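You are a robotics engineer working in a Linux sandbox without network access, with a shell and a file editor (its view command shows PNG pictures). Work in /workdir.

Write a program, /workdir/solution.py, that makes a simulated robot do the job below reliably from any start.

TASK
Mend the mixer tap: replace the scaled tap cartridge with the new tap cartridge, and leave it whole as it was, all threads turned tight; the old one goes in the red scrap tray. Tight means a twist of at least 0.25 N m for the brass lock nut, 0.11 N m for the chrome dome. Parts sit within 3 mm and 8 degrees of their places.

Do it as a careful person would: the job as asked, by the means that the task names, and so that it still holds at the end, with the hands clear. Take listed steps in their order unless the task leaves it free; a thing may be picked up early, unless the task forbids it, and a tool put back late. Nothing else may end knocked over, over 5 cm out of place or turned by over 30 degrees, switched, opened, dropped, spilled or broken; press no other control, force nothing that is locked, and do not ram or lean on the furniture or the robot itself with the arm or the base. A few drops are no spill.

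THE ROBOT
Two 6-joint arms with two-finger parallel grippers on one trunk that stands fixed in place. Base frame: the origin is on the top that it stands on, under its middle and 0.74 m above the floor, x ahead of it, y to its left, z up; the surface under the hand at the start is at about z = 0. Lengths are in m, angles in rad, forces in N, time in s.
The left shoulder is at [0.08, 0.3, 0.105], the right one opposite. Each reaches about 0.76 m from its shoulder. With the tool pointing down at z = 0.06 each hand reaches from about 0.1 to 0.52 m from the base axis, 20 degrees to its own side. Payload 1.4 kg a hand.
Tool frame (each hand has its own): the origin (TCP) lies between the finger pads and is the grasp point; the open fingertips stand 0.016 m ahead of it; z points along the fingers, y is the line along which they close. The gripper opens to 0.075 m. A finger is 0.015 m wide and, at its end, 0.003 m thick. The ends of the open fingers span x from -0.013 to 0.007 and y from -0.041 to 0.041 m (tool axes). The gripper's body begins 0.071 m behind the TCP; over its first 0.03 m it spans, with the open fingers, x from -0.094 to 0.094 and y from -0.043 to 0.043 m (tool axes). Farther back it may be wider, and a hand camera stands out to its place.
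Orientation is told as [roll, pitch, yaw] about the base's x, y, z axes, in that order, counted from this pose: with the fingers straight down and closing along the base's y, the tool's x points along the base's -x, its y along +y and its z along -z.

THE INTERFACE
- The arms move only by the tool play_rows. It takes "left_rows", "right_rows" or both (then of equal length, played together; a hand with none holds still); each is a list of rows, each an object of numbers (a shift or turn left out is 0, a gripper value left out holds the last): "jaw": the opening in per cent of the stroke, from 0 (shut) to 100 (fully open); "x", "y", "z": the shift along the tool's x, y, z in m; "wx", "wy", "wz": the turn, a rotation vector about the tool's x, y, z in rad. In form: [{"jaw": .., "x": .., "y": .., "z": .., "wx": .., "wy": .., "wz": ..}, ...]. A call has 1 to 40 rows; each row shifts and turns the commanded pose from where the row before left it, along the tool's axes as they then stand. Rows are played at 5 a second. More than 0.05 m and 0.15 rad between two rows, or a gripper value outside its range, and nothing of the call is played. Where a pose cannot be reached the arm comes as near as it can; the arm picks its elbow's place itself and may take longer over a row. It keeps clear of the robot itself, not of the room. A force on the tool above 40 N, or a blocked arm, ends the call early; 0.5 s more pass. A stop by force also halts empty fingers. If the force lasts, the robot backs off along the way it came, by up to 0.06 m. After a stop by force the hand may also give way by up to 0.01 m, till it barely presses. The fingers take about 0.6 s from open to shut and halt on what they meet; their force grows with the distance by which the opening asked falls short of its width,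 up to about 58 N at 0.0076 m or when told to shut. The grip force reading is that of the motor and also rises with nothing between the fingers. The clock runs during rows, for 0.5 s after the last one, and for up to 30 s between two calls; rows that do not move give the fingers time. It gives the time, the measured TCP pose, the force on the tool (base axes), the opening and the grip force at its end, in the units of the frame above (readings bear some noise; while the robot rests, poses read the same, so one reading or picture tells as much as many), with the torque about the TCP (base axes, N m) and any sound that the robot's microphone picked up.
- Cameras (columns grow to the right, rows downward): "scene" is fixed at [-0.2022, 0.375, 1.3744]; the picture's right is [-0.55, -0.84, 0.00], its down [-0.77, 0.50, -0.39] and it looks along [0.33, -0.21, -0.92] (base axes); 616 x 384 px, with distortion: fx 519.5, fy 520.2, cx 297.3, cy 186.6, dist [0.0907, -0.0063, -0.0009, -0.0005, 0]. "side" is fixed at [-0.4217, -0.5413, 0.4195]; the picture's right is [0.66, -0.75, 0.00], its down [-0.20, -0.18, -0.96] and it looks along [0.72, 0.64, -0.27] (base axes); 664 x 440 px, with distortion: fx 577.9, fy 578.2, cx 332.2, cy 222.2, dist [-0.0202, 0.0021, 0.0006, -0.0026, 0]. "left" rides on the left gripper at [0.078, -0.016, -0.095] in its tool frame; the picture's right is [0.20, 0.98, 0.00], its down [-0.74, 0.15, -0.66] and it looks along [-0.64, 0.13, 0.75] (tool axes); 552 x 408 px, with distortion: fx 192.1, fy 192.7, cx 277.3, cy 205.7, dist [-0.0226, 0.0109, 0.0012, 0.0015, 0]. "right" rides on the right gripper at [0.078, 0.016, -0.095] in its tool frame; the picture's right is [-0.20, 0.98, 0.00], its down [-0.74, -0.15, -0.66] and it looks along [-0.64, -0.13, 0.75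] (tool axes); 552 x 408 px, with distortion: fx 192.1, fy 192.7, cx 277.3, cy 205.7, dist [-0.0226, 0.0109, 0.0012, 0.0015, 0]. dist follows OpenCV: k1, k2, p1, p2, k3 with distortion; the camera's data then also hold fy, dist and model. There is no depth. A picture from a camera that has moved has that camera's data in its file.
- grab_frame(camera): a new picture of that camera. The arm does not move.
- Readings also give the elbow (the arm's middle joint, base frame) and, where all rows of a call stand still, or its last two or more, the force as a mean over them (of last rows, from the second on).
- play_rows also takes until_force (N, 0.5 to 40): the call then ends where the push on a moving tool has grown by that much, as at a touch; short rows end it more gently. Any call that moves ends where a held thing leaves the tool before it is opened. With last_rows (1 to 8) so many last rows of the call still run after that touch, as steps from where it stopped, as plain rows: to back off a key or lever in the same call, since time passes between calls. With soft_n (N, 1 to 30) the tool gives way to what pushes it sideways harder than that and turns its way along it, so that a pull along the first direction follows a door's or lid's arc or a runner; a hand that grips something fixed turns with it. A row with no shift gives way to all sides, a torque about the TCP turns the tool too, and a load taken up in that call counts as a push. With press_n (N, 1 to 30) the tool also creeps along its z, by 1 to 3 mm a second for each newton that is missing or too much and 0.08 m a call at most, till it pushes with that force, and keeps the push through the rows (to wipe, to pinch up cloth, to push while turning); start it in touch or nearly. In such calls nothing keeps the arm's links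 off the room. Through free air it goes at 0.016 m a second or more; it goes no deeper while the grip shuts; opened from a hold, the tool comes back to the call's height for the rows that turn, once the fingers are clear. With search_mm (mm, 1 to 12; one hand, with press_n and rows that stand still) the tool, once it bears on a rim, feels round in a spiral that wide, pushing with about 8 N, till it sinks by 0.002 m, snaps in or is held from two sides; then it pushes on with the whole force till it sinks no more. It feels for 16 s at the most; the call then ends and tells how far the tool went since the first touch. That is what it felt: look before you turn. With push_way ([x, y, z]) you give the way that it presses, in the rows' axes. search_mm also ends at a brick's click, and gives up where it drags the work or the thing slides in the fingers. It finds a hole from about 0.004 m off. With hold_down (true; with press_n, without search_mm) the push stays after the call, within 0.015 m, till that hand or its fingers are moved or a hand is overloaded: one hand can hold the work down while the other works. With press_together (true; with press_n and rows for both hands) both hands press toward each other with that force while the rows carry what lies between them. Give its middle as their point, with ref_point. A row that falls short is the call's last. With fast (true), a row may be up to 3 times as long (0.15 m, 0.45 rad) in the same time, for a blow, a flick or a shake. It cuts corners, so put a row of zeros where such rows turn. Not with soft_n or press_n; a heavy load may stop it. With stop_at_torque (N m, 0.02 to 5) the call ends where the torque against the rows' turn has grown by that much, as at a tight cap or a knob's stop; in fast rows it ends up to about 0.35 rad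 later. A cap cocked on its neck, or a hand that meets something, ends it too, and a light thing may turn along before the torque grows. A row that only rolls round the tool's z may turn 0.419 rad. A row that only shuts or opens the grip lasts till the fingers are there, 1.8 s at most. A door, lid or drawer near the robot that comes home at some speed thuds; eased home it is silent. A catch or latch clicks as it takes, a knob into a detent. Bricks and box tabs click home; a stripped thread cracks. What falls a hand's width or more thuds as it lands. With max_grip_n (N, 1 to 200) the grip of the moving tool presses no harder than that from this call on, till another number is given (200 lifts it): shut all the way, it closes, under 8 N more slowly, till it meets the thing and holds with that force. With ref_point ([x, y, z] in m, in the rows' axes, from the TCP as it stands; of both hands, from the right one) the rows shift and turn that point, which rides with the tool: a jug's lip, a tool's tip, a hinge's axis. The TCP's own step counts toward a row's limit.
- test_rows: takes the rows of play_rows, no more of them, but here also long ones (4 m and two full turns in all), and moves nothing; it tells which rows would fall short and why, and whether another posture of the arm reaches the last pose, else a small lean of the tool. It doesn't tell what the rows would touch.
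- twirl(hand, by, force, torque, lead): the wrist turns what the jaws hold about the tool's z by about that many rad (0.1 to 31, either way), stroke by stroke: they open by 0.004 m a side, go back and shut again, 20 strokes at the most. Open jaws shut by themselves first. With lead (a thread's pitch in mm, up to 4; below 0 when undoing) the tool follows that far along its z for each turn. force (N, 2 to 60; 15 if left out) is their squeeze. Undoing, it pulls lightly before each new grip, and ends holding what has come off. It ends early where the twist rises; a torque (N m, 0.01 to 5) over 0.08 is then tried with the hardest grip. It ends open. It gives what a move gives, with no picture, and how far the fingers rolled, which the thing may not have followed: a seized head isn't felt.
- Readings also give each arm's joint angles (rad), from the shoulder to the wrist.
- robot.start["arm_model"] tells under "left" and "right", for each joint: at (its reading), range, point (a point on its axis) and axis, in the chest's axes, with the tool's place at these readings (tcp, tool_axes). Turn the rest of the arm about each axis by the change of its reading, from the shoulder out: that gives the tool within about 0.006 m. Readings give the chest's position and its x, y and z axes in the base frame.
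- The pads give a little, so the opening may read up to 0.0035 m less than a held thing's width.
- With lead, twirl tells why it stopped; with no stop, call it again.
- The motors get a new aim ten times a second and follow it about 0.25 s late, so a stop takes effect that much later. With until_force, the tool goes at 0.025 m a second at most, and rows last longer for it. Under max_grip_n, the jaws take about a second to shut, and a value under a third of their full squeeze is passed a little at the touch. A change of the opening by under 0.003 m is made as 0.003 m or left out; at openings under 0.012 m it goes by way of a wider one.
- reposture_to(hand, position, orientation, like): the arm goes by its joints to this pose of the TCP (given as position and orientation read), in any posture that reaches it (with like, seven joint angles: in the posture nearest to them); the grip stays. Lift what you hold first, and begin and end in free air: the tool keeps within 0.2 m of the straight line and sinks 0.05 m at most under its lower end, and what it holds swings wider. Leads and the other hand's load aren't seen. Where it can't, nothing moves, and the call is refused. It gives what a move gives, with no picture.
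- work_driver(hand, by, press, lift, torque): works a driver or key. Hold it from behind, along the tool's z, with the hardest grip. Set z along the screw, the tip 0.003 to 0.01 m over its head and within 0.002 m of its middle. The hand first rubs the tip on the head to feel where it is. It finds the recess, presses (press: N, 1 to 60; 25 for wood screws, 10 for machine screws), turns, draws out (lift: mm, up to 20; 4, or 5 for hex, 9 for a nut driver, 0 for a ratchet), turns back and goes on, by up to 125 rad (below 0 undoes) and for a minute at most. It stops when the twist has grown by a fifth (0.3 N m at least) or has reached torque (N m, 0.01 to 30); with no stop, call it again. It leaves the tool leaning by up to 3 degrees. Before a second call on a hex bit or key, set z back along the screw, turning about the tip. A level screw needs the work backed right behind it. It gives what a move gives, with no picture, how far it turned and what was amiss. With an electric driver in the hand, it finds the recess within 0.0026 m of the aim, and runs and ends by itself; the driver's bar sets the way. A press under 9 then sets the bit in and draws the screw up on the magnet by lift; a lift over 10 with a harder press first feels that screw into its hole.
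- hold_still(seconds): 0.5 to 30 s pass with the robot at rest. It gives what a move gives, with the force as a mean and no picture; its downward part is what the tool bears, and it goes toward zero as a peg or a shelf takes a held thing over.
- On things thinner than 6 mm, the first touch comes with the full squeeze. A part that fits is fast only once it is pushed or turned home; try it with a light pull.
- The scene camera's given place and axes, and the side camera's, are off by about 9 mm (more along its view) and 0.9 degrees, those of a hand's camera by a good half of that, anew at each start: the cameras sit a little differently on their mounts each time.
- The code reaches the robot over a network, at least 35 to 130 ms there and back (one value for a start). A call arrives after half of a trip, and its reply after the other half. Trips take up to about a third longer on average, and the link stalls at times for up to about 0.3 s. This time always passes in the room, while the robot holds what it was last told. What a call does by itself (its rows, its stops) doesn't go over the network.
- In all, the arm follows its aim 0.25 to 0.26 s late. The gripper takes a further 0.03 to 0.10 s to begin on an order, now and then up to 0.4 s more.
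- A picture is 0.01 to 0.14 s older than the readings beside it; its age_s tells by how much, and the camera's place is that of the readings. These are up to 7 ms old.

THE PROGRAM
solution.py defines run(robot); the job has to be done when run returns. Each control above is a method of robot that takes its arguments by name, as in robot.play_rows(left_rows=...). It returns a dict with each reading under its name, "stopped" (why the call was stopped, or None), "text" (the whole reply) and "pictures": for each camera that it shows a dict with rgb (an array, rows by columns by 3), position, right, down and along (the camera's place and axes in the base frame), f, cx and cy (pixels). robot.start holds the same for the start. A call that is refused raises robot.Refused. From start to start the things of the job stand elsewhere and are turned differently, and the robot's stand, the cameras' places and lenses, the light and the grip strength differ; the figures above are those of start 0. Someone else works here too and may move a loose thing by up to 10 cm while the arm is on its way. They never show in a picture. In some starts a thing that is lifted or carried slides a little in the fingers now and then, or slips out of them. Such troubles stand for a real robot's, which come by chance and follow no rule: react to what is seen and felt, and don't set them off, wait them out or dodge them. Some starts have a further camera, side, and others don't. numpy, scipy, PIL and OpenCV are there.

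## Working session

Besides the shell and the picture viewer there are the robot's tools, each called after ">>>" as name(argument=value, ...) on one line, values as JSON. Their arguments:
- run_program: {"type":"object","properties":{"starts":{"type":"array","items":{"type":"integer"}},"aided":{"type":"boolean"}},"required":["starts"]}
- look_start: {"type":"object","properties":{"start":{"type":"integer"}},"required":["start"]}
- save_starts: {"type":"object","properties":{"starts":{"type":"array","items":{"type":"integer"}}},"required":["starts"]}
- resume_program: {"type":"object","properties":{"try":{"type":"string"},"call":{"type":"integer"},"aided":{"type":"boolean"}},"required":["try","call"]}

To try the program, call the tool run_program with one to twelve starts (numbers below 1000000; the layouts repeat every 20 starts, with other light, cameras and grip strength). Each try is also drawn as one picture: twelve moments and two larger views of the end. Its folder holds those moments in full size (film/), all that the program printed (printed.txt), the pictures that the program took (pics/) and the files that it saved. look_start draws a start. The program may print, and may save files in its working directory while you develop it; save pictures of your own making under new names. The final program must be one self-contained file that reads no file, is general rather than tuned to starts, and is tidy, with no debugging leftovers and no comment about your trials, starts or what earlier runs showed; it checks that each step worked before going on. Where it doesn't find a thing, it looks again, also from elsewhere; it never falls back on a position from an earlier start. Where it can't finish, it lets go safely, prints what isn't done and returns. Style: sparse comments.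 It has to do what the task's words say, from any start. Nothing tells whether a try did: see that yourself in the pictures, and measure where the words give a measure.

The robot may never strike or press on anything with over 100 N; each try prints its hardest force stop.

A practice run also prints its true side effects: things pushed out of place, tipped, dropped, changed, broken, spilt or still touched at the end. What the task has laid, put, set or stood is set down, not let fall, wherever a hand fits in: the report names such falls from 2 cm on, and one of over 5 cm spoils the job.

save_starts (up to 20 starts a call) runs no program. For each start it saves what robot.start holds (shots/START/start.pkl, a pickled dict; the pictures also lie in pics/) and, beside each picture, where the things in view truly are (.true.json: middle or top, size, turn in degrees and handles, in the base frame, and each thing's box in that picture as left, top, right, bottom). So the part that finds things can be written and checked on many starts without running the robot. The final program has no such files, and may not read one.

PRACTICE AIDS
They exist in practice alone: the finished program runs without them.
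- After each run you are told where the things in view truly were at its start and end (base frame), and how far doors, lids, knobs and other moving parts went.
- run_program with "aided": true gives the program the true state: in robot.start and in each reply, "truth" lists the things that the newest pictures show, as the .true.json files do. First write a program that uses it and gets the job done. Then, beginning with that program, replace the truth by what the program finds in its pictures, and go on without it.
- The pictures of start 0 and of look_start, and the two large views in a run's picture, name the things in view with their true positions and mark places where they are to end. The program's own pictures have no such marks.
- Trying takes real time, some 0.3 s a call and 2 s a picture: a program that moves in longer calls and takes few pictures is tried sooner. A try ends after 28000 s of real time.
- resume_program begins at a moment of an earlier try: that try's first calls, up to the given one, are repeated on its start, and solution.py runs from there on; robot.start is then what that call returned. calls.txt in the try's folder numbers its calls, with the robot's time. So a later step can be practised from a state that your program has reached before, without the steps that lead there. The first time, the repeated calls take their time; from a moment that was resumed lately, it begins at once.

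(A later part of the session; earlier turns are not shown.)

```bash
cd /workdir; sed -n 520,1000p solution.py
```

```text
        if apart(goal, self.tool()) > within + 0.0012 or np.abs(self.lag - lag).max() > 0.012:
            self.lag = lag

    def open(self, width=STROKE):
        if abs(min(width, STROKE) - self.width) > 0.003:
            self.play([{"jaw": float(min(100, 100 * width / STROKE))}], max_grip_n=200)

    def grip(self, force):
        self.play([{"jaw": 0}, {}], max_grip_n=force)


CELL = 0.004
FLOOR = np.stack(np.meshgrid(np.arange(-0.45, 0.75, CELL), np.arange(-0.7, 0.7, CELL), [0.0], indexing="ij"), -1)[:, :, 0]
TRAY = block((-0.06, 0.06), (-0.05, 0.05), (0, 0.028))
TRAY_FLOOR = 0.004
LEAFLET = np.vstack([block((-0.097, 0.097), (-0.21, 0.21), [0]), block([-0.057], (-0.21, 0.21), [0.265])])


def cell_of(P):
    i = np.round((np.asarray(P)[..., :2] - FLOOR[0, 0, :2]) / CELL).astype(int)
    return tuple(np.moveaxis(np.clip(i, 0, np.array(FLOOR.shape[:2]) - 1), -1, 0))


def level(x, y, yaw=0.0, z=0.0):
    return pose(turn(Z * yaw), (x, y, z))


def heading(T):
    return np.arctan2(T[1, 0], T[0, 0])


def hues(rgb):
    """Warmth, greenness and brightness; the first two stay the same in shadow."""
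    r, g, b = np.moveaxis(np.log(rgb + 8), -1, 0)
    return np.stack([r - b, g - (r + b) / 2, (r + g + b) / 3], -1)


def commonest(values):
    near = np.abs(values[:, 0] - np.quantile(values[:, 0], 0.25)) < 0.1
    return np.median(values[near], 0)


def is_table(hue):
    return (np.abs(hue[..., 0]) < 0.12) & (np.abs(hue[..., 1]) < 0.07)


def best_match(layers, weights, yaws, half):
    """The level pose at which the templates weights(x, y) agree best with the layers, and the score."""
    t = np.arange(-half, half + 1e-6, CELL)
    u, v = np.meshgrid(t, t, indexing="ij")
    best = (-np.inf, None)
    for yaw in yaws:
        kernels = weights(u * np.cos(yaw) + v * np.sin(yaw), v * np.cos(yaw) - u * np.sin(yaw))
        score = sum(cv2.filter2D(np.float32(layer), -1, np.float32(k / k.sum()), borderType=cv2.BORDER_CONSTANT)
                    for layer, k in zip(layers, kernels)) / len(layers)
        if score.max() > best[0]:
            best = (score.max(), level(*FLOOR.reshape(-1, 3)[score.argmax(), :2], yaw))
    return best


def blobs(mask):
    count, labels = cv2.connectedComponents(np.uint8(mask))
    return sorted((labels == i for i in range(1, count)), key=np.count_nonzero, reverse=True)


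def coarse_pixels(view):
    return np.stack(np.meshgrid(*(np.arange(0, n, 3) for n in view.size)), -1)


def best_cover(view, gain, corners, places, yaws):
    """The level pose at which a convex body covers most gain on the coarse pixels, with that gain and its area."""
    def covered(x):
        hull = cv2.convexHull(np.int32(np.clip(view.pixels(put(level(*x), corners)), -2000, 2000) * 16 / 3))
        return gain[cv2.fillConvexPoly(np.zeros(gain.shape, np.uint8), hull, 1, shift=4) > 0]

    def best(tries):
        return max(tries, key=lambda x: covered(x).sum())
    tries = [best(places * [1, 1, 0] + Z * yaw) for yaw in yaws]
    for size in np.repeat([0.03, 0.015, 0.007, 0.003], 3):
        tries = [best(x + block(*[(0, -size, size)] * 3) * [1, 1, 5]) for x in tries]
    x = best(tries)
    return covered(x).sum(), covered(x).size, level(*x)


def find_tray(view, hidden, on_table):
    """The red tray's pose, or None where less than about half of it shows."""
    hue, P = hues(view.smooth[::3, ::3]), view.on_level(coarse_pixels(view), 0.015)
    red = (hue[..., 1] < -0.12) & (hue[..., 0] > 0.15) & on_table(P)
    for blob in blobs(red)[:1]:
        gain = np.where(red, 1, hidden[::3, ::3] - 1)
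        cover, area, T = best_cover(view, gain, TRAY, np.median(P[blob], 0)[None], np.arange(6) * np.pi / 6)
        if cover > 0.35 * area and view.inside(view.pixels(T[:3, 3]), 15):
            return T


class Survey:
    """A fixed camera's picture laid flat on the table, in the base frame."""

    def __init__(self, view, robot_solids):
        self.view, uv = view, view.pixels(FLOOR + Z * 0.005)
        self.hidden = shade(view, robot_solids, view.pose, 1)
        self.seen = view.inside(uv) & (view.sample(uv, self.hidden) < 0.5)
        middle = self.seen & (np.abs(FLOOR[..., 0] - 0.15) < 0.15) & (np.abs(FLOOR[..., 1]) < 0.3)
        self.image = hues(view.smooth)
        self.image -= commonest(view.sample(uv[middle], self.image))
        self.hue = view.sample(uv, self.image)
        table = cv2.morphologyEx(np.uint8(is_table(self.hue) & view.inside(uv)), cv2.MORPH_OPEN, np.ones((4, 4)))
        self.table = np.any([b for b in blobs(table) if b.sum() > 150] or [table], 0)
        self.top = cv2.fillConvexPoly(np.zeros_like(table), cv2.convexHull(cv2.findNonZero(np.uint8(self.table))), 1) > 0

    def tap(self):
        def weights(x, y):
            outer, inner = np.maximum(np.abs(x) - 0.07, np.abs(y) - 0.08), np.maximum(np.abs(x), np.abs(y)) - 0.055
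            return (outer < -0.002) & (inner > 0.002), np.abs(outer - 0.008) < 0.005, np.abs(inner + 0.008) < 0.005
        wood = np.clip((self.hue[..., 0] - 0.5) / 0.25, 0, 1) * (self.hue[..., 1] > -0.05) * self.top
        score, T = best_match((wood, 1 - wood, 1 - wood), weights, np.radians(np.arange(0, 180, 5)), 0.124)
        if score < 0.8:
            return None
        spout = block(np.arange(0.055, 0.1, 0.004), (-0.006, 0, 0.006), [0.045])

        def metal(T):
            hue = self.view.sample(self.view.pixels(put(T, spout)), self.image)
            return np.mean((hue[:, 0] > 0.15) & (hue[:, 0] < 0.65) & (hue[:, 2] > -0.6))
        T = max(T, T @ level(0, 0, np.pi), key=metal)
        x = np.array([*T[:2, 3], heading(T)])
        x = fit_board(self.view, lambda x: inv(level(*x)) @ self.view.pose, x, x, np.diag([0.004, 0.004, 0.06]) ** 2,
                      self.hidden, tap_solids(), (3, 2))[0]
        return level(*x)

    def cartridge(self):
        blue = np.clip(-self.hue[..., 0] - 0.04, 0, 0.3)
        white = np.clip(self.hue[..., 0] - 0.1, 0, 0.2) * (self.hue[..., 2] > -0.1)
        core, wide = (lambda a: cv2.blur(a, (11, 11))), (lambda a: cv2.blur(a, (21, 21)))
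        around = (wide(np.float32(self.table)) * 441 - core(np.float32(self.table)) * 121) / 320
        score = np.sqrt(np.maximum(core(blue) * core(white), 0)) * np.clip(around - 0.3, 0, 0.4) * self.top
        if score.max() > 0.002:
            p = FLOOR.reshape(-1, 3)[score.argmax()] + Z * 0.005
            return level(*self.view.on_level(self.view.pixels(p), 0.03)[:2])

    def leaflet(self):
        """The standing leaflet's pose: the one whose outline covers most paper and least table."""
        view, hue = self.view, self.image[::3, ::3]
        paper = cv2.morphologyEx(np.uint8((np.abs(hue[..., 0] - 0.4) < 0.15) & (hue[..., 2] > 0)), cv2.MORPH_CLOSE, np.ones((5, 5)))
        over_table = self.top[cell_of(view.on_level(coarse_pixels(view), 0))]
        gain = np.select([self.hidden[::3, ::3] > 0, is_table(hue), over_table], [0, -2, paper * 1.0], 0.4 * paper - 0.2)
        places = FLOOR[::10, ::10][(self.top & ~self.table)[::10, ::10]]
        cover, _, T = best_cover(view, gain, LEAFLET, places, np.arange(16) * np.pi / 8)
        return T if cover > 200 else None


class Solid:
    """A convex body, given by its corners."""

    def __init__(self, corners):
        self.corners = corners
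        self.planes = np.unique(np.round(ConvexHull(corners).equations, 6), axis=0)

    def gap(self, P):
        return np.max(P @ self.planes[:, :3].T + self.planes[:, 3], -1)

    def hides(self, P, eye):
        """For each point, whether the straight line to the eye cuts through the body."""
        depth = -(P @ self.planes[:, :3].T + self.planes[:, 3] + 0.0003)
        slope = (eye - P) @ self.planes[:, :3].T + 1e-12
        return np.where(slope < 0, depth / slope, 0).max(1, initial=0) < np.where(slope > 0, depth / slope, 1).min(1, initial=1)


def skin(solids, spacing=0.012):
    """Points spread over the surfaces of convex bodies."""
    points = [np.vstack(solids)]
    for corners in solids:
        for a, b, c in corners[ConvexHull(corners).simplices]:
            n = int(2 * np.max(np.linalg.norm([a - b, b - c, c - a], axis=1)) / spacing) + 1
            w = np.array([(i, j, n - i - j) for i in range(n + 1) for j in range(n + 1 - i)]) / n
            points.append((w @ [a, b, c])[np.argsort(w.min(1) > 0, kind="stable")])
    points = np.vstack(points)
    return points[np.unique(np.round(points / spacing), axis=0, return_index=True)[1]]


class Shape:
    """A turned part with its foot at z = 0: walls (r, z, r, z), the circles that show as edges (r, z, or r, z, x, y)
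    and square bars. rests holds the ways it can lie on a level, each as a turn and the headings worth telling apart."""

    def __init__(self, walls, circles, rests, bars=()):
        self.walls, self.circles, self.bars = walls, circles, bars
        self.solids = [np.vstack([ring(r0, z0, 16), ring(r1, z1, 16)]) for r0, z0, r1, z1 in walls] + [block(*b) for b in bars]
        self.bodies, self.skin = [Solid(P) for P in self.solids], np.vstack(self.solids + [skin(self.solids, 0.01)])
        self.radius, self.height, self.middle = walls[0][0], self.skin[:, 2].max(), Z * walls[0][3] / 2
        self.headings = rests[0][1]
        self.rests = [turn(Z * yaw) @ R for R, yaws in rests for yaw in yaws]

    def laid(self, R, p):
        """The pose, turned by R, in which its middle is over p and its lowest point is level with p."""
        return pose(R, p - np.r_[(R @ self.middle)[:2], np.min(self.skin @ R[2])])

    def nudged(self, T, shift, w):
        """The pose, shifted and turned about the part's middle."""
        middle = put(T, self.middle)
        return pose(turn(w), middle + shift) @ pose(p=-middle) @ T

    def outline(self, eye):
        """The edges that show from a point in the part's frame."""
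        outline, blank = Outline(), np.zeros(3)
        for r, z, *centre in self.circles:
            out = ring(1, 0, max(10, int(r * 1700)))
            outline.add(out * r + [*(centre or (0, 0)), z], np.cross(Z, out), out, blank)
        for r0, z0, r1, z1 in self.walls:
            if r0 == r1 and np.hypot(*eye[:2]) > 1.5 * r0:
                for s in (-1, 1):
                    out = turn(Z * (np.arctan2(eye[1], eye[0]) + s * np.arccos(r0 / np.hypot(*eye[:2]))))[:, 0]
                    outline.line(out * r0 + Z * z0, out * r0 + Z * z1, out, blank, int((z1 - z0) / 0.004))
        for bar in self.bars:
            corners = block(*bar)
            for i, j in ((i, i | bit) for i in range(8) for bit in (1, 2, 4) if not i & bit):
                a, b = corners[i], corners[j]
                count = int(np.clip(np.linalg.norm(b - a) / 0.0025, 3, 14))
                outline.line(a, b, unit(a + b - 2 * corners.mean(0)), blank, count)
        return outline.only(~np.any([body.hides(outline.P, eye) for body in self.bodies], 0))


ALL_ROUND = np.arange(24) * np.pi / 12
UPRIGHT, SIDEWAYS, INVERTED = (turn(X * a) for a in (0, np.pi / 2, np.pi))
RING_RESTS = [(UPRIGHT, [0]), (INVERTED, [0]), (SIDEWAYS, ALL_ROUND)]
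LEVER = Shape([(0.021, 0, 0.021, 0.0235), (0.021, 0.0235, 0.018, 0.027)],
              [(0.0212, 0), (0.0212, 0.0235), (0.018, 0.0273), (0.0026, 0.0273, 0.01, -0.004), (0.0026, 0.0273, 0.01, 0.004)],
              [(R, ALL_ROUND) for R in (UPRIGHT, INVERTED, turn(Y * 0.155) @ SIDEWAYS, turn(Y * 0.155) @ SIDEWAYS.T)],
              [((0.018, 0.0775), (-0.0088, 0.0088), (0.018, 0.025))])
DOME = Shape([(0.027, 0, 0.027, 0.030), (0.027, 0.030, 0.023, 0.034)],
             [(0.0272, 0), (0.0245, 0), (0.0273, 0.030), (0.0233, 0.034), (0.0128, 0.034)], RING_RESTS)
NUT = Shape([(0.0236, 0, 0.0236, 0.0236)], [(0.0236, 0), (0.0195, 0), (0.0236, 0.0234), (0.0124, 0.0236)], RING_RESTS)
CARTRIDGE = Shape([(0.0175, 0, 0.0175, 0.0358), (0.0122, 0.0358, 0.0122, 0.0457)],
                  [(0.0175, 0.0002), (0.0175, 0.0358), (0.0122, 0.0358), (0.0122, 0.0457)],
                  [(UPRIGHT, ALL_ROUND[:6:2]), (SIDEWAYS, ALL_ROUND)], [((-0.004, 0.004), (-0.004, 0.004), (0.0457, 0.064))])


@lru_cache(8)
def grain(view, blur):
    """The edges' direction (as a doubled angle) and sureness at each pixel; zero where the picture is hidden."""
    image = np.sqrt(view.smooth + 4)
    gx, gy = (cv2.Sobel(image, cv2.CV_32F, *d) / 8 for d in ((1, 0), (0, 1)))
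    field = np.stack([np.sum(gx * gx - gy * gy, 2), np.sum(2 * gx * gy, 2)], -1)
    field *= ((1 - view.hidden) * (1 - view.blank) / (np.sum(gx * gx + gy * gy, 2) + 0.2 ** 2))[..., None]
    return cv2.GaussianBlur(field, (0, 0), blur) if blur else field


def agreement(shape, view, field, T, shifts):
    """How well the picture's edges follow the shape at T, moved by each of the shifts."""
    camera = inv(T) @ view.pose
    outline = shape.outline(camera[:3, 3])
    n = outline.seen(view, camera)[1]
    uv = view.pixels(put(T, outline.P) + shifts[:, None])
    doubled = np.stack([n[:, 0] ** 2 - n[:, 1] ** 2, 2 * n[:, 0] * n[:, 1]], 1)
    return np.mean(np.sum(view.sample(uv, field) * doubled, 2) * view.inside(uv), 1)


def fit_part(shape, view, pose_of, x, centre, spread, reaches=(3, 2, 1.5)):
    """Fits a state x, with the part at pose_of(x), to the picture's edges."""
    for reach in reaches:
        camera = inv(pose_of(x)) @ view.pose
        outline = shape.outline(camera[:3, 3])
        uv, n = outline.seen(view, camera)
        offset, ok = view.edges(uv, n, outline.tint, reach, 4)
        ok &= view.sample(uv, view.hidden) < 0.5
        P, target, n = outline.P[ok], (uv + n * offset[:, None])[ok], n[ok]

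        def residual(x):
            return np.sum((view.pixels(put(pose_of(x), P)) - target) * n, 1) / 0.6
        x = solve(residual, x, np.array(spread), centre, soft=reach * 0.6, rounds=3)[0]
    return x


def search(shape, view, guesses, span, heights=(0.0,), keep=4):
    """The best matches to the picture, as (score, pose), among the guessed poses, each shifted sideways by up to span."""
    pixel = max(np.linalg.norm(guesses[0][:3, 3] - view.pose[:3, 3]) - 0.02, 0.08) / view.f[0]

    def shifted(T, blur, reach, step):
        shifts = block(grid(reach, step), grid(reach, step), heights)
        score = agreement(shape, view, grain(view, blur), T, shifts)
        return score.max(), pose(p=shifts[score.argmax()]) @ T

    def refined(T):
        turns = grid(0.13, 0.043) if shape.bars or abs(T[2, 2]) < 0.9 else [0]
        return ranked(shifted(shape.nudged(T, 0, Z * yaw), 0, min(3 * pixel, span), pixel) for yaw in turns)[0]
    if span > 3 * pixel:
        guesses = [T for _, T in ranked(shifted(T, 1.5, span, 3 * pixel) for T in guesses)[:keep]]
    return ranked(map(refined, guesses))


def consensus(shape, views, guesses):
    """The pose near one of the guesses that suits all the pictures best, with its score. A picture without the board
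    in it may be off by some millimetres."""
    slack = block(grid(0.006, 0.0012), grid(0.006, 0.0012), [0])

    def score(T, blur):
        return np.mean([agreement(shape, view, grain(view, blur), T, slack / (6 if view.board > 60 else 1)).max() for view in views])

    def climbed(T):
        for size, blur in ((0.003, 1.5), (0.003, 1.5), (0.002, 0), (0.002, 0), (0.001, 0)):
            best = score(T, blur)
            for x in np.vstack([np.eye(6), -np.eye(6)]) * size * [1, 1, 1, 40, 40, 25]:
                moved = shape.nudged(T, x[:3], x[3:])
                if (new := score(moved, blur)) > best + 0.15 * np.hypot(*x[3:5]):
                    best, T = new, moved
        return best, T
    return ranked(climbed(T) for _, T in ranked((score(T, 1.5), T) for T in guesses)[:4])[0]


HINDMOST = -0.05
POST = [drum(0.049, 0, 0.055), drum(0.03, 0, 0.1),
        np.vstack([ring(0.028, 0.07, 16) - X * 0.003, ring(0.028, 0.57, 16) - X * 0.179])]


def ball(centre, radius):
    return centre + radius * unit(block(*[(-1, 0, 1)] * 3))


def arm_solids(chain, tool):
    """An arm with its hand and its foot plate, in the base frame."""
    joints = np.vstack([chain.foot * [1, 1, 0], chain.joints(chain.angles(tool)), put(tool, [-0.045, 0, -0.1])])
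    return ([np.vstack([ball(a, 0.045), ball(b, 0.045)]) for a, b in zip(joints, joints[1:])] + [foot_plate(chain)]
            + [put(tool, P) for P in hand_solids(STROKE) + [block((0, 0.096), (-0.025, 0.025), (-0.13, -0.08))]])


def foot_plate(chain):
    return block((-0.045, 0.045), (-0.105, 0.105), (0, 0.012)) + chain.foot * [1, 1, 0] * [0.75, 1, 1]


@lru_cache(None)
def hand_skin(millimetres, side):
    camera = block((0.065, 0.097), (0.002, 0.03), (-0.115, -0.08)) * [1, 1 if side == "right" else -1, 1]
    return skin(hand_solids(millimetres / 1000)[:2] + [
        block((-0.096, 0.007), (-0.065, 0.065), (-0.1, -0.058)), camera, block((0, 0.07), (-0.01, 0.01), (-0.135, -0.11)),
        drum(0.035, -0.2, -0.1) - X * 0.045])


class Thing:
    """Something in the room, with its pose in the tap's frame (None while that is unknown or it is in the hand)."""

    def __init__(self, name, solids, place=None):
        self.name, self.solids, self.pose = name, solids, place
        self.bodies = [Solid(P) for P in solids]
        self.low, self.high = np.vstack(solids).min(0) - 0.1, np.vstack(solids).max(0) + 0.1

    def gap(self, P):
        P = put(inv(self.pose), P)
        P = P[np.all((P > self.low) & (P < self.high), 1)]
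        return min(body.gap(P).min(initial=1) for body in self.bodies)

    def placed(self):
        return [] if self.pose is None else [put(self.pose, P) for P in self.solids]


class Planner:
    """Finds poses and ways that keep the hand, its load and the arm clear of the things and of the robot."""

    def __init__(self, arm, idle_solids, things):
        self.arm, self.things, self.barred, self.dice = arm, things, [], np.random.default_rng(0)
        self.robot = [Thing("post", POST, np.eye(4)), Thing("idle arm", idle_solids, np.eye(4))]
        self.foot = Thing("foot", [drum(0.061, 0, 0.14) + arm.chain.foot * [1, 1, 0], foot_plate(arm.chain)], np.eye(4))

    def clearance(self, T, width=STROKE, load=np.zeros((0, 3)), close=()):
        """The least gap to anything. The fingers' ends and the load are allowed close to the things in close."""
        arm, q = self.arm, self.arm.angles_for(T)
        if arm.margins(T).min() < JOINT_MARGIN or arm.chain.tool(q)[0, 3] < HINDMOST:
            return -1.0
        hand = hand_skin(5 * round(min(width, STROKE) * 200), arm.side)
        rear, hand = put(T, hand[hand[:, 2] < -0.04]), np.vstack([hand, load])
        joints = arm.chain.joints(q)
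        links = np.vstack([np.linspace(a, b, 9) for a, b in zip(joints, joints[1:])])
        read = put(arm.chain.tool(q), hand)
        post, idle = self.robot
        gaps = [0.03, self.foot.gap(read), post.gap(read), post.gap(links) - 0.045, idle.gap(read) - 0.008, idle.gap(links) - 0.08]
        gaps += [np.linalg.norm(T[:3, 3] - p) - 0.02 for p in self.barred]
        hand, links = put(T, hand), put(arm.base(), links[3:])
        return min(gaps + [min(thing.gap(rear) - 0.002 if thing in close else thing.gap(hand), thing.gap(links) - 0.045)
                           for thing in self.things if thing.pose is not None])

    def column(self, T, low=0.0, high=0.0, **how):
        """The least clearance on a vertical line through T, from low to high above it."""
        gaps = [self.clearance(T, **how)]
        for dz in {low, high / 2, high} - {0}:
            if min(gaps) > -0.005:
                gaps.append(self.clearance(self.arm.eased(raised(T, dz), 0.2), **how))
        return min(gaps)

    def roomy(self, options, pose_of=lambda T: T, least=0.003, **how):
        """The options that have room, those with most room and least way to them first."""
        merits = []
        for option in options:
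            T = pose_of(option)
            if (gap := self.column(T, **{"width": getattr(option, "opening", STROKE), **how})) > least:
                way = np.abs(self.arm.angles_for(T) - self.arm.angles).sum()
                merits.append((min(gap, 0.015) + 0.03 * min(self.arm.margins(T).min(), 0.25) - 0.001 * way, option))
        return [option for _, option in ranked(merits)]

    def in_sight(self, T, p, but=()):
        """Whether nothing stands between the point and the camera of a hand at T."""
        ends = np.array([p, put(T, self.arm.mount[:3, 3])])
        things = [(thing, thing.pose) for thing in self.things if thing.pose is not None and thing not in but]
        for thing, place in things + [(thing, self.arm.base()) for thing in self.robot + [self.foot]]:
            near, eye = put(inv(place), ends)
            if any(body.hides(near[None], eye)[0] for body in thing.bodies):
                return False
        return True

    def between(self, a, b):
        count = int(np.abs((b - a) / (0.05, 0.05, 0.05, 0.1, 0.1, 0.12)).max())
        return np.linspace(a, b, count + 2)[1:]

    def detour(self, a, b, free):
        """Joint angles that lead from a to b, found by growing a tree from each end; None if they don't meet."""
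        def grow(tree, q):
            trail = min(tree, key=lambda trail: np.abs((trail[-1] - q) * (3, 3, 3, 2, 2, 1)).sum())
            for step in self.between(trail[-1], q):
                if not free(self.arm.tool_at(step)):
                    return trail, False
                trail = trail + [step]
                tree.append(trail)
            return trail, True

        trees = [[[a]], [[b]]]
        for n in range(250):
            q = a + (b - a) * self.dice.uniform(0, 1, 6) + self.dice.normal(0, (0.35, 0.25, 0.3, 0.25, 0.2, 0.7))
            trail = grow(trees[n % 2], q)[0]
            other, met = grow(trees[1 - n % 2], trail[-1])
            if met:
                stops, way = (trail + other[::-1])[::1 - 2 * (n % 2)], [a]
                while stops:
                    last = next((i for i in range(len(stops) - 1, 0, -3)
                                 if all(free(self.arm.tool_at(q)) for q in self.between(way[-1], stops[i]))), 0)
                    way, stops = way + list(self.between(way[-1], stops[last])), stops[last + 1:]
                return way[1:]

    def ways(self, goal, height, **how):
        """Free ways to the goal: up, across and down, then detours."""
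        arm, start = self.arm, self.arm.eased(self.arm.tool())

        def free(T):
            return self.clearance(T, **how) > min(spare, *(gap + 0.25 * np.linalg.norm(T[:3, 3] - p) for p, gap in ends))

        def climb(T):
            return [T, *takewhile(free, map(arm.eased, path(T, [raised(T, max(0, height + extra - T[2, 3]))], 0.02)))]

        for spare, extra, direct in ([(0.012, 0.02 * n, True) for n in range(6)] + [(0.012, 0.02, False), (0.012, 0.06, False)]
                                     + [(0.005, 0.03 * n, True) for n in range(4)] + [(0.005, 0.02, False), (0.005, 0.06, False)]):
            ends = [(T[:3, 3], max(self.clearance(T, **how), -0.02) - 0.003) for T in (start, goal)]
            up, down = climb(start), climb(goal)[::-1]
            a, b = arm.angles_for(up[-1]), arm.angles_for(down[0])
            across = self.between(a, b) if direct else self.detour(a, b, free)
            if across is not None and all(free(arm.tool_at(q)) for q in across[1:]):
                yield up[1:] + [arm.tool_at(q) for q in across] + down[1:]

    def route(self, goal, height, onward=(), **how):
        """A free way that the robot agrees to, and to the poses onward from its end; None if there is none."""
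        barred, agreed = self.barred, None
        for way in islice(self.ways(goal, height, **how), 8):
            samples = way[::-1][::1 + len(way) // 36][::-1]
            allowed = self.arm.allowed([*samples, *onward])
            if allowed >= len(samples) - 1:
                agreed = way if allowed == len(samples) + len(onward) else None
                break
            self.barred = self.barred + [samples[allowed][:3, 3]]
        self.barred = barred
        return agreed


class Stuck(Exception):
    """The job can't go on."""


class Setback(Exception):
    """The step has to be taken again."""


class Grasp(NamedTuple):
    """The pads' middle meets the part at height and out from its axis, and lies ahead of the TCP. Flat faces line up
    with the pads. The open fingers have play, and their tips keep above clear."""
    height: float
    ahead: float
    width: float
    flat: bool = False
```

```bash
cd /workdir; sed -n 1000,1420p solution.py
```

```text
    flat: bool = False
    out: float = 0.0
    yaw: float = 0.0
    lean: float = 0.0
    roll: float = 0.0
    play: float = 0.026
    clear: float = 0.0

    def at(self, T, floor=0.0):
        p, s = put(T, self.point), np.sin(self.lean)
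        tips = (0.016 - self.ahead) * np.cos(self.lean) + 0.006 * abs(s) - 0.003 * s + abs(self.roll) * self.opening / 2
        p[2] = max(p[2], max(floor, self.clear) + 0.0015 + tips)
        return (upright(p, heading(T) + self.yaw) @ pose(turn(X * self.roll) @ turn(Y * self.lean))
                @ pose(p=(0.001 if self.flat else 0.003, 0, -self.ahead)))

    def turned(self, *degrees):
        return [self._replace(yaw=yaw) for yaw in np.radians(degrees)]

    @property
    def point(self):
        return X * self.out + Z * self.height

    @property
    def opening(self):
        return self.width + self.play


def tilt_of(T):
    return np.arccos(np.clip(T[2, 2], -1, 1))


class Part(Thing):
    """seat: its foot's height in the tap; entry and rest: the heights where it first meets the tap and where it comes
    to lie. fitting: groups of grasps that serve at the tap; standing and lying: those that take it from the table,
    the usual ones and spare ones."""

    def __init__(self, name, shape, seat, entry, rest, fitting, standing, lying, tint):
        super().__init__(name, shape.solids, level(0, 0, z=seat))
        self.shape, self.seat, self.entry, self.rest, self.tint = shape, seat, entry, rest, tint
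        self.fitting, self.standing, self.lying = fitting, standing, lying
        self.fast, self.lost_near, self.grasp, self.hold = True, None, None, None
        self.thread, self.turned, self.missed_at = 0.0, 0.0, []

    def reach(self, grasp, T=None):
        T = self.pose if T is None else T
        return grasp.at(T, put(T, self.shape.skin)[:, 2].min())

    def grasps(self, T):
        """Every way to take it as it lies at T, with the angle between its axis and the hand's; the smallest first."""
        options = [grasp._replace(lean=lean) for grasp in (self.standing if abs(T[2, 2]) > 0.88 else self.lying)[0] for lean in grid(0.88, 0.11)]
        angles = [np.arccos(np.clip(-grasp.at(T)[:3, 2] @ T[:3, 2], -1, 1)) + 0.2 * abs(grasp.lean) * grasp.flat for grasp in options]
        return sorted(zip(angles, options))

    def tight_grasps(self):
        """Ways to get it out of a tight place."""
        standing = abs(self.pose[2, 2]) > 0.88
        return [grasp._replace(lean=lean, roll=roll, play=0.013, clear=0.0095 * (put(self.pose, grasp.point)[2] > 0.01))
                for grasp in sum(self.standing if standing else self.lying, []) for lean in grid(0.6, 0.3)
                for roll in ([0] if standing or grasp.flat else grid(0.3, 0.3))]

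    def middle(self):
        return put(self.pose, self.shape.middle)


def tap_parts():
    chrome, brass = [(-0.6, -0.2, -0.05), (0.25, 0.5, 0.08)], [(-0.3, 0.3, 0.05), (9, 9, 9)]
    scaled, blue = [(-0.1, 0.25, -0.08), (9, 9, 0.16)], [(-9, -9, -9), (-0.52, 9, 9)]

    def round_part(name, shape, heights, wall, tint):
        every, ends = wall.turned(*range(0, 360, 15)), Grasp(shape.height / 2, 0.006, shape.height, True)
        return Part(name, shape, *heights, [every], (every, []), (wall.turned(90, 270), ends.turned(0, 180)), tint)

    def cartridge(name, tint):
        stem, body = Grasp(0.057, 0.0085, 0.008, True).turned(0, 90, 180, 270), Grasp(0.023, 0.006, 0.0365)
        return Part(name, CARTRIDGE, 0.056, 0.080, 0.066, [stem], (stem + body.turned(*range(0, 360, 15)), []),
                    (body.turned(90, 270), Grasp(0.058, 0.009, 0.0095).turned(90, 270)), tint)
    hub, faces, handle = Grasp(0.012, 0.005, 0.042), Grasp(0.0135, 0.012, 0.027, True), Grasp(0.0215, 0.009, 0.0176, True, 0.045)
    lever = Part("lever", LEVER, 0.103, 0.120, 0.1045, [hub.turned(0, -9, 9, -18, 18), hub.turned(180, 165, 195, 150, 210)],
                 (hub.turned(-18, 0, 18, 150, 165, 195, 210), handle.turned(0, 180)),
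                 (faces.turned(0, 180), handle._replace(width=0.007).turned(0, 180)), chrome)
    return [lever, round_part("dome", DOME, (0.068, 0.096, 0.071), Grasp(0.018, 0.006, 0.054), chrome),
            round_part("lock nut", NUT, (0.072, 0.082, 0.076), Grasp(0.012, 0.006, 0.048), brass),
            cartridge("scaled cartridge", scaled), cartridge("new cartridge", blue)]


def tray_solids():
    walls = [block((s * 0.056, s * 0.06), (-0.05, 0.05), (0, 0.028)) for s in (-1, 1)]
    return walls + [block((-0.06, 0.06), (s * 0.046, s * 0.05), (0, 0.028)) for s in (-1, 1)]


class Bench:
    """What is known of the things on the table, in the tap's frame, and how the hand's camera finds them."""

    def __init__(self, robot):
        self.robot, self.held, reply = robot, None, robot.start
        chains = {side: Chain(reply["arm_model"][side], np.array(reply["chest position"])) for side in ("left", "right")}
        reply, solids, tap = self.first_look(chains)
        side, idle = sorted(chains, key=lambda side: np.linalg.norm(chains[side].foot - tap[:3, 3]))
        self.arm = Arm(robot, reply, side, chains[side], tap)
        self.to_scene = tap
        self.lever, self.dome, self.nut, self.old, self.new = self.parts = tap_parts()
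        self.table = Thing("table", [block((-1, 1), (-1, 1), (-0.1, 0))], np.eye(4))
        self.board = Thing("board", [block((-0.07, 0.07), (-0.08, 0.08), (0, 0.008)), block((-0.055, 0.055), (-0.055, 0.055), (0, 0.012))], np.eye(4))
        self.tap = Thing("tap", [drum(0.027, 0.01, 0.068), drum(0.021, 0.068, 0.08), SPOUT], np.eye(4))
        self.tray, self.leaflet = Thing("tray", tray_solids()), Thing("leaflet", [np.vstack([LEAFLET + doubt for doubt in block(*[(-0.005, 0.005)] * 3)])])
        tray = find_tray(self.survey.view, self.survey.hidden, lambda P: self.survey.top[cell_of(P)])
        for thing, place in ((self.tray, tray), (self.new, self.survey.cartridge()), (self.leaflet, self.survey.leaflet())):
            thing.pose = None if place is None else inv(tap) @ place
        self.new.fast, self.new.lost_near = False, np.zeros(3) if self.new.pose is None else None
        self.plan = Planner(self.arm, solids[idle], self.parts + [self.table, self.board, self.tap, self.tray, self.leaflet])

    def first_look(self, chains):
        """Finds the tap in a fixed camera's picture, if need be with the hands raised and drawn aside."""
        reply = self.robot.start
        for _ in range(3):
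            solids = {side: arm_solids(chains[side], read_pose(reply, side)) for side in chains}
            for name in sorted({"scene", "side"} & set(self.robot.start["pictures"])):
                shown = reply if reply is self.robot.start else self.robot.grab_frame(camera=name)
                self.survey = Survey(View(shown["pictures"][name]), solids["left"] + solids["right"])
                if (tap := self.survey.tap()) is not None:
                    return reply, solids, tap
            reply = self.robot.play_rows(left_rows=[{"y": 0.02, "z": -0.005}] * 2, right_rows=[{"y": -0.02, "z": -0.005}] * 2)
        raise Stuck("the tap isn't in sight")

    def on_table(self, P):
        return self.survey.top[cell_of(put(self.to_scene, P))]

    def floor_at(self, p):
        for z in (0.012, 0.008):
            if self.board.gap(np.array([[p[0], p[1], z - 0.001]])) < 0:
                return z
        return TRAY_FLOOR * (self.tray.pose is not None and np.all(np.abs(put(inv(self.tray.pose), p)[:2]) < (0.06, 0.05)))

    def at_tap(self):
        return [self.tap] + [part for part in self.parts if part.pose is not None and np.hypot(*part.middle()[:2]) < 0.025]

    def top(self, things=None):
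        return max(P[:, 2].max() for thing in things or self.at_tap() for P in thing.placed())

    def solids(self, *but):
        robot = [P for thing in self.plan.robot + [self.plan.foot] for P in thing.solids]
        things = [P for thing in self.parts + [self.tap, self.tray, self.leaflet] if thing not in but for P in thing.placed()]
        return things + [put(self.arm.base(), P) for P in robot]

    def load(self):
        return put(self.held.hold, self.held.shape.skin) if self.held else np.zeros((0, 3))

    def lose(self, part, near):
        """Till it is found, a part that went missing over the tap is taken to be perched on top of it."""
        part.pose, part.lost_near = None, near
        if np.hypot(*near[:2]) < 0.06 and near[2] > 0.06:
            part.pose = level(0, 0, z=self.top())

    def check_grip(self):
        if self.held and self.arm.width < 0.003:
            part, self.held = self.held, None
            self.lose(part, self.arm.tool()[:3, 3])
            raise Setback(f"the {part.name} slipped out of the fingers")

    def move(self, *goals, **how):
        done = self.arm.move(*map(self.arm.eased, goals), **how)
        self.check_grip()
        return done

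    def settle(self, goal, within):
        self.arm.settle(self.arm.eased(goal), within)
        self.check_grip()

    def travel(self, goal, hover=0.0, height=0.0, play=0.0):
        """Moves by a free way to the goal, or to hover above it if the arm has that play there; False where it can't."""
        above, onward = self.arm.eased(raised(goal, hover)), [pose(p=shift) @ goal for shift in ring(play, 0, 4) if hover]
        height = max(height, 0.07 + np.linalg.norm(self.load()[:, 1:], axis=1).max(initial=0.016))
        for _ in range(3):
            way = self.plan.route(above, height, onward, width=self.arm.width, load=self.load())
            if way is None:
                break
            if self.move(*way, step=0.012 if self.held else 0.025):
                return True
            ahead = way[np.argmin([apart(T, self.arm.tool()) for T in way]):]
            self.plan.barred += [T[:3, 3] for T in ahead if apart(T, self.arm.tool()) > 0.02][:1]
        return False

    def look(self, span=0.0):
        load = [put(self.held.hold, P) for P in self.held.solids] if self.held else []
        return self.arm.look(self.solids(), load, span)

    def face(self, p, but=(), suits=lambda direction: True):
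        """Moves the camera to where it sees the point well, from a direction that suits; gives that, or None."""
        arm, tries = self.arm, 0
        height = max(0.105 + 0.04 * bool(self.held), p[2] + 0.08)
        for back, aside in ((0.1, 0), (0.1, 0.5), (0.06, 0), (0.15, 0), (0.1, 1), (0.16, 0.7), (0.22, 0.8)):
            poses = [(direction, arm.eased(upright(p * [1, 1, 0] - turn(Z * direction)[:, 0] * back + Z * height, direction + s)
                                           @ pose(p=-arm.mount[:3, 3] * [1, 1, 0]), 0.5))
                     for direction in filter(suits, ALL_ROUND) for s in {-aside, aside}]
            poses = [pair for pair in poses if self.plan.in_sight(pair[1], p, [*but, self.board, self.table])]
            for direction, T in self.plan.roomy(poses, lambda pair: pair[1], least=0.01)[:2]:
                if self.travel(T, height=height):
                    return direction
                if (tries := tries + 1) == 4:
                    return None

    def walk_round(self, p, but, count):
        """Faces the point from up to count different sides, one after the other."""
        sides = []
        for gap in (1.1, 0.5):
            while len(sides) < count:
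                side = self.face(p, but, lambda direction: all(abs(wrap(direction - side)) > gap for side in sides))
                if side is None:
                    break
                sides.append(side)
                yield side

    def find_tap(self):
        """Learns from several sides where the tap truly is, and what the arm's readings are off by."""
        seen = 0
        for _ in self.walk_round(Z * 0.1, self.at_tap(), 7):
            seen += bool(self.look(0.012 if seen else 0.048).board)
            if seen == 3:
                return
        if seen < 2:
            raise Stuck("the tap can't be made out from close by")

    def blank_known(self, view, *but):
        """Hides from the search the things that are known, the board's edges and what lies beyond the table."""
        beyond = ~np.any([self.on_table(view.on_level(coarse_pixels(view), z)) for z in (0, 0.04)], 0)
        view.hidden = np.max([view.hidden, shade(view, self.solids(self.tray, *but), view.pose, 2)], 0)
        view.blank = cv2.resize(np.float32(beyond), view.size, interpolation=cv2.INTER_NEAREST) * (self.tap not in but)
        board = board_outline()
        facing = np.sum((view.pose[:3, 3] - board.P) * board.N, 1) > 0
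        edges = view.pixels(np.vstack([board.P, board.P[facing] - Z * 0.006]))
        cv2.polylines(view.blank, np.int32(np.round(edges)).reshape(-1, 30, 2), False, 1, 3)
        return view

    def lookouts(self, near, *but):
        """Pictures that together show the table, from near a place outward, each with the places that it shows."""
        cells = put(inv(self.to_scene), FLOOR[::10, ::10][(self.survey.top & (FLOOR[..., 0] > HINDMOST))[::10, ::10]])
        cells = np.array([p + Z * (self.floor_at(p) + 0.018) for p in cells if np.linalg.norm(p - self.arm.foot()) < 0.68])
        cells = cells[np.all([Solid(P).gap(cells) > 0.008 for P in self.solids(self.tray, *but)], 0)]
        left = np.ones(len(cells), bool)
        for _ in range(40):
            if not left.any():
                return
            target = min(cells[left], key=lambda p: np.linalg.norm((p - near)[:2]))
            faced = self.face(target, but) is not None
            left &= np.linalg.norm(cells - target, axis=1) > (0.01 if faced else 0.07)
            if faced:
                view = self.blank_known(self.look(), *but)
                uv = view.pixels(cells)
                shown = view.inside(uv, 12) & (np.linalg.norm((cells - view.pose[:3, 3])[:, :2], axis=1) < 0.27)
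                covered = view.sample(uv, cv2.blur(view.hidden, (25, 25)))
                left &= ~shown | (covered > 0.1)
                yield view, cells[shown & (covered < 0.9)]

    def sight(self, part, view, span, turn_spread=0.15):
        """Looks for the part within span of where it was, lying as it did; True if it is there."""
        shape = part.shape
        turns = [0] if span < 0.01 or tilt_of(part.pose) > 0.5 else grid(0.52, 0.26) if shape is CARTRIDGE else shape.headings
        score, T = search(shape, view, [shape.nudged(part.pose, 0, Z * yaw) for yaw in turns], span, (-0.003, 0, 0.003), 2)[0]
        if score < 0.33 or span > 0.01 and not self.tinted_like(part, view, T):
            return False
        sunk = min(0, put(part.pose, shape.skin)[:, 2].min())
        was = np.r_[0, 0, part.pose[2, 3] - sunk - T[2, 3], wrap(heading(part.pose) - heading(T)) * (turn_spread < 0.1)]
        x = fit_part(shape, view, lambda x: shape.nudged(T, x[:3], Z * x[3]), np.zeros(4), was, (0.005, 0.005, 0.0012, turn_spread))
        part.pose = shape.nudged(T, x[:3], Z * x[3])
        return True

    def tinted_like(self, part, view, T):
        """Whether the part's place in the picture has its colours: the quartiles of warmth, and the greenness."""
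        inside = cv2.erode(shade(view, [put(T, P) for P in part.solids], view.pose, 0), np.ones((3, 3))) > view.hidden
        hue = hues(view.smooth[inside])
        if len(hue) < 30:
            return False
        tint = np.r_[np.quantile(hue[:, 0], [0.25, 0.75]), np.median(hue[:, 1])]
        return np.all((part.tint[0] < tint) & (tint < part.tint[1]))

    def study(self, part, guesses, span):
        """Looks from several sides how the part may lie, near one of the guessed ways; gives a score and its pose."""
        shape, views, found, score, T = part.shape, [], [], 0, None
        p = np.mean([put(T, shape.middle) for T in guesses], 0)
        but = [part] + self.at_tap() * int(p[2] > 0.06)
        for _ in self.walk_round(np.minimum(p, [9, 9, 0.1]), but, 3):
            views.append(self.blank_known(self.look(), self.leaflet, *but))
            found += [T for _, T in search(shape, views[-1], guesses, span, keep=12)]
            score, T = consensus(shape, views, found)
            if score < 0.33:
                break
        return score * (sum(self.tinted_like(part, view, T) for view in views) >= len(views) / 2), T

    def rests(self, part, p):
        """The ways in which the part can lie at a place: level, and near the board's edge also tipped over it."""
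        beyond = np.abs(p[:2]) - (0.07, 0.08)
        tipped = turn(0.28 * np.cross(Z, np.r_[np.sign(p[:2]) * (beyond == beyond.max()), 0]))
        return ([part.shape.laid(R, np.r_[p[:2], self.floor_at(p)]) for R in part.shape.rests]
                + [part.shape.laid(tipped @ R, p * [1, 1, 0]) for R in part.shape.rests if abs(beyond.max()) < 0.035])

    def perches(self, part, tilts):
        """The ways in which the part can sit loose on the tap."""
        return [part.shape.nudged(level(0, 0, yaw, z), 0, w) for w in tilts for yaw in part.shape.headings
                for z in np.arange(part.seat, part.pose[2, 3] + 0.003, 0.004)]

    def suspects(self, part, view, cells):
        """Where in the picture the part may be, as (score, place), the likeliest first."""
        busy = view.sample(view.pixels(cells), cv2.blur(np.linalg.norm(grain(view, 1.5), axis=2), (41, 41))) > 0.04
        found = ranked(search(part.shape, view, self.rests(part, p), 0.022, keep=3)[0] for p in cells[busy])
        return [(score, put(T, part.shape.middle)) for score, T in found if score > 0.33 and self.tinted_like(part, view, T)]

    def hunt(self, part):
        """Looks for a lost part, on the tap if it fell there and then all over the table. The more has been searched,
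        the weaker a match will do; one that has misled before counts less."""
        found, tried = [(0, None)], []

        def matches():
            if part.pose is not None:
                yield 0, self.study(part, self.perches(part, [np.zeros(3), *ring(0.17, 0, 6)]), 0.008)
                if part is not self.lever:
                    yield 0, self.study(part, self.perches(part, np.vstack([ring(tilt, 0, 14) for tilt in (0.35, 0.63, 0.9, 1.15)])), 0.016)
            for n, (view, cells) in enumerate(self.lookouts(part.lost_near, part)):
                for score, p in self.suspects(part, view, cells)[:4]:
                    if all(np.linalg.norm(p - q) > 0.02 or score > s + 0.1 for s, q in tried):
                        tried.append((score, p))
                        yield n, self.study(part, self.rests(part, p), 0.022)
                yield n + 1, (0, None)
        self.arm.open()
        for searched, (score, T) in matches():
            if score:
                misled = score < 0.52 and any(apart(T, wrong) < 0.015 for wrong in part.missed_at)
                found = ranked(found + [(score - 0.07 * misled, T)])
            if found[0][0] > max(0.44, 0.55 - 0.02 * searched):
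                break
        if found[0][0] < 0.32:
            raise Stuck(f"the {part.name} is nowhere to be seen")
        part.pose, part.lost_near = found[0][1], None

    def locate(self, part):
        if part.lost_near is None:
            self.arm.open()
            if self.face(np.minimum(part.middle(), [9, 9, 0.1]), [part] + self.at_tap() * (part in self.at_tap())) is not None:
                if self.sight(part, self.look(), 0.008 if part in self.at_tap() else 0.025):
                    return
            self.lose(part, part.middle())
        self.hunt(part)

    def find_rib(self, part):
        """Turns the standing cartridge's pose so that its x points to the rib, which shows only from the side."""
        for quarter in (0, 1, 2, 3):
            along = heading(part.pose) + quarter * np.pi / 2
            if self.face(part.middle(), [part], lambda direction: abs(np.sin(direction - along)) < 0.14 * (1 + quarter // 2)) is None:
                continue
            view = self.look()
            if not self.sight(part, view, 0.012):
                return False
            sides = [T for T in (part.pose @ level(0, 0, yaw) for yaw in ALL_ROUND[::6]) if abs(np.sin(heading(T) - along)) > 0.7]
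            warmth, shares = hues(view.smooth)[..., 0], []
            for T in sides:
                body, rib, beyond = (np.median(view.sample(view.pixels(put(T, block([r], [0], np.linspace(0.006, 0.026, 8)))), warmth))
                                     for r in (0.014, 0.0192, 0.025))
                shares.append((beyond - rib) / max(beyond - body, 0.1))
            if max(shares) > 0.66 and min(shares) < 0.42:
                part.pose = sides[np.argmax(shares)]
                return True
        return False

    def sight_tray(self, view):
        load = [put(self.arm.tool() @ self.held.hold, P) for P in self.held.solids]
        return find_tray(view, np.maximum(view.hidden, shade(view, self.solids(self.tray) + load, view.pose)), self.on_table)

    def check_hold(self):
        """Measures how the part lies between the pads now; True if that is still square enough to fit it."""
        view, part, tool = self.look(), self.held, self.arm.tool()

        def hold(x):
            return pose(turn(Y * x[2]), (x[0], 0, x[1] + part.grasp.ahead)) @ pose(p=-Z * part.grasp.ahead) @ part.hold @ level(0, 0, x[3])
        shifts, tries = block(grid(0.008, 0.001), [0], grid(0.012, 0.001)), []
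        for pitch in grid(0.56, 0.07):
            score = agreement(part.shape, view, grain(view, 0.5), tool @ hold([0, 0, pitch, 0]), shifts @ tool[:3, :3].T)
            score -= 4 * np.linalg.norm(shifts, axis=1) + 0.2 * abs(pitch)
            tries.append((score.max(), np.r_[shifts[score.argmax(), ::2], pitch, 0]))
        score, x = ranked(tries)[0]
        if score > 0.2:
            part.hold = hold(fit_part(part.shape, view, lambda x: tool @ hold(x), x, x, (0.002, 0.001, 0.02, 0.05 if part is self.lever else 1e-4)))
        return score > 0.2 and part.hold[2, 2] < -np.cos(0.11) and abs(self.arm.width - part.grasp.width) < 0.004


class Handling(Bench):
    """Taking parts up, wherever and however they lie, and setting them down."""

    def foot(self, T=None):
        """The height of the held part's lowest point, with the hand at T or where it is."""
        return put(self.arm.tool() if T is None else T, self.load())[:, 2].min()

    def lowered(self, T, z):
        return raised(T, z - self.foot(T))

    def sink(self, T, lowest):
        """Lowers the hand straight down from T till the held part bears on something; gives its foot's height."""
        for _ in range(12):
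            before = self.foot()
            self.move(self.lowered(T, max(before - 0.009, lowest)), step=0.004, touching=True)
            if before - self.foot() < 0.002:
                break
        return self.foot()

    def take(self, part, grasp, force):
        """Shuts the fingers on the part; False, with the fingers open again, if they didn't get it."""
        self.arm.grip(force)
        if abs(self.arm.width + 0.001 - grasp.width) > 0.003:
            self.arm.open(grasp.opening)
            return False
        meant = part.reach(grasp)
        off = inv(self.arm.tool()) @ meant
        off = twist(np.r_[off[:3, 3] * [1, 0, 1], turn_of(off[:3, :3]) * [0, 1, not grasp.flat]])
        hold = off @ inv(meant) @ part.pose
        if abs(hold[1, 2]) < 0.7:
            hold = pose(turn(np.cross(Y, hold[:3, 2]) * hold[1, 2])) @ hold
        hold[1, 3] = -hold[1, :3] @ grasp.point
        self.held, part.grasp, part.hold, part.pose = part, grasp, hold, None
        return True

    def let_go(self, place=None):
        part, self.held, tool = self.held, None, self.arm.tool()
        part.pose = tool @ part.hold if place is None else place
```

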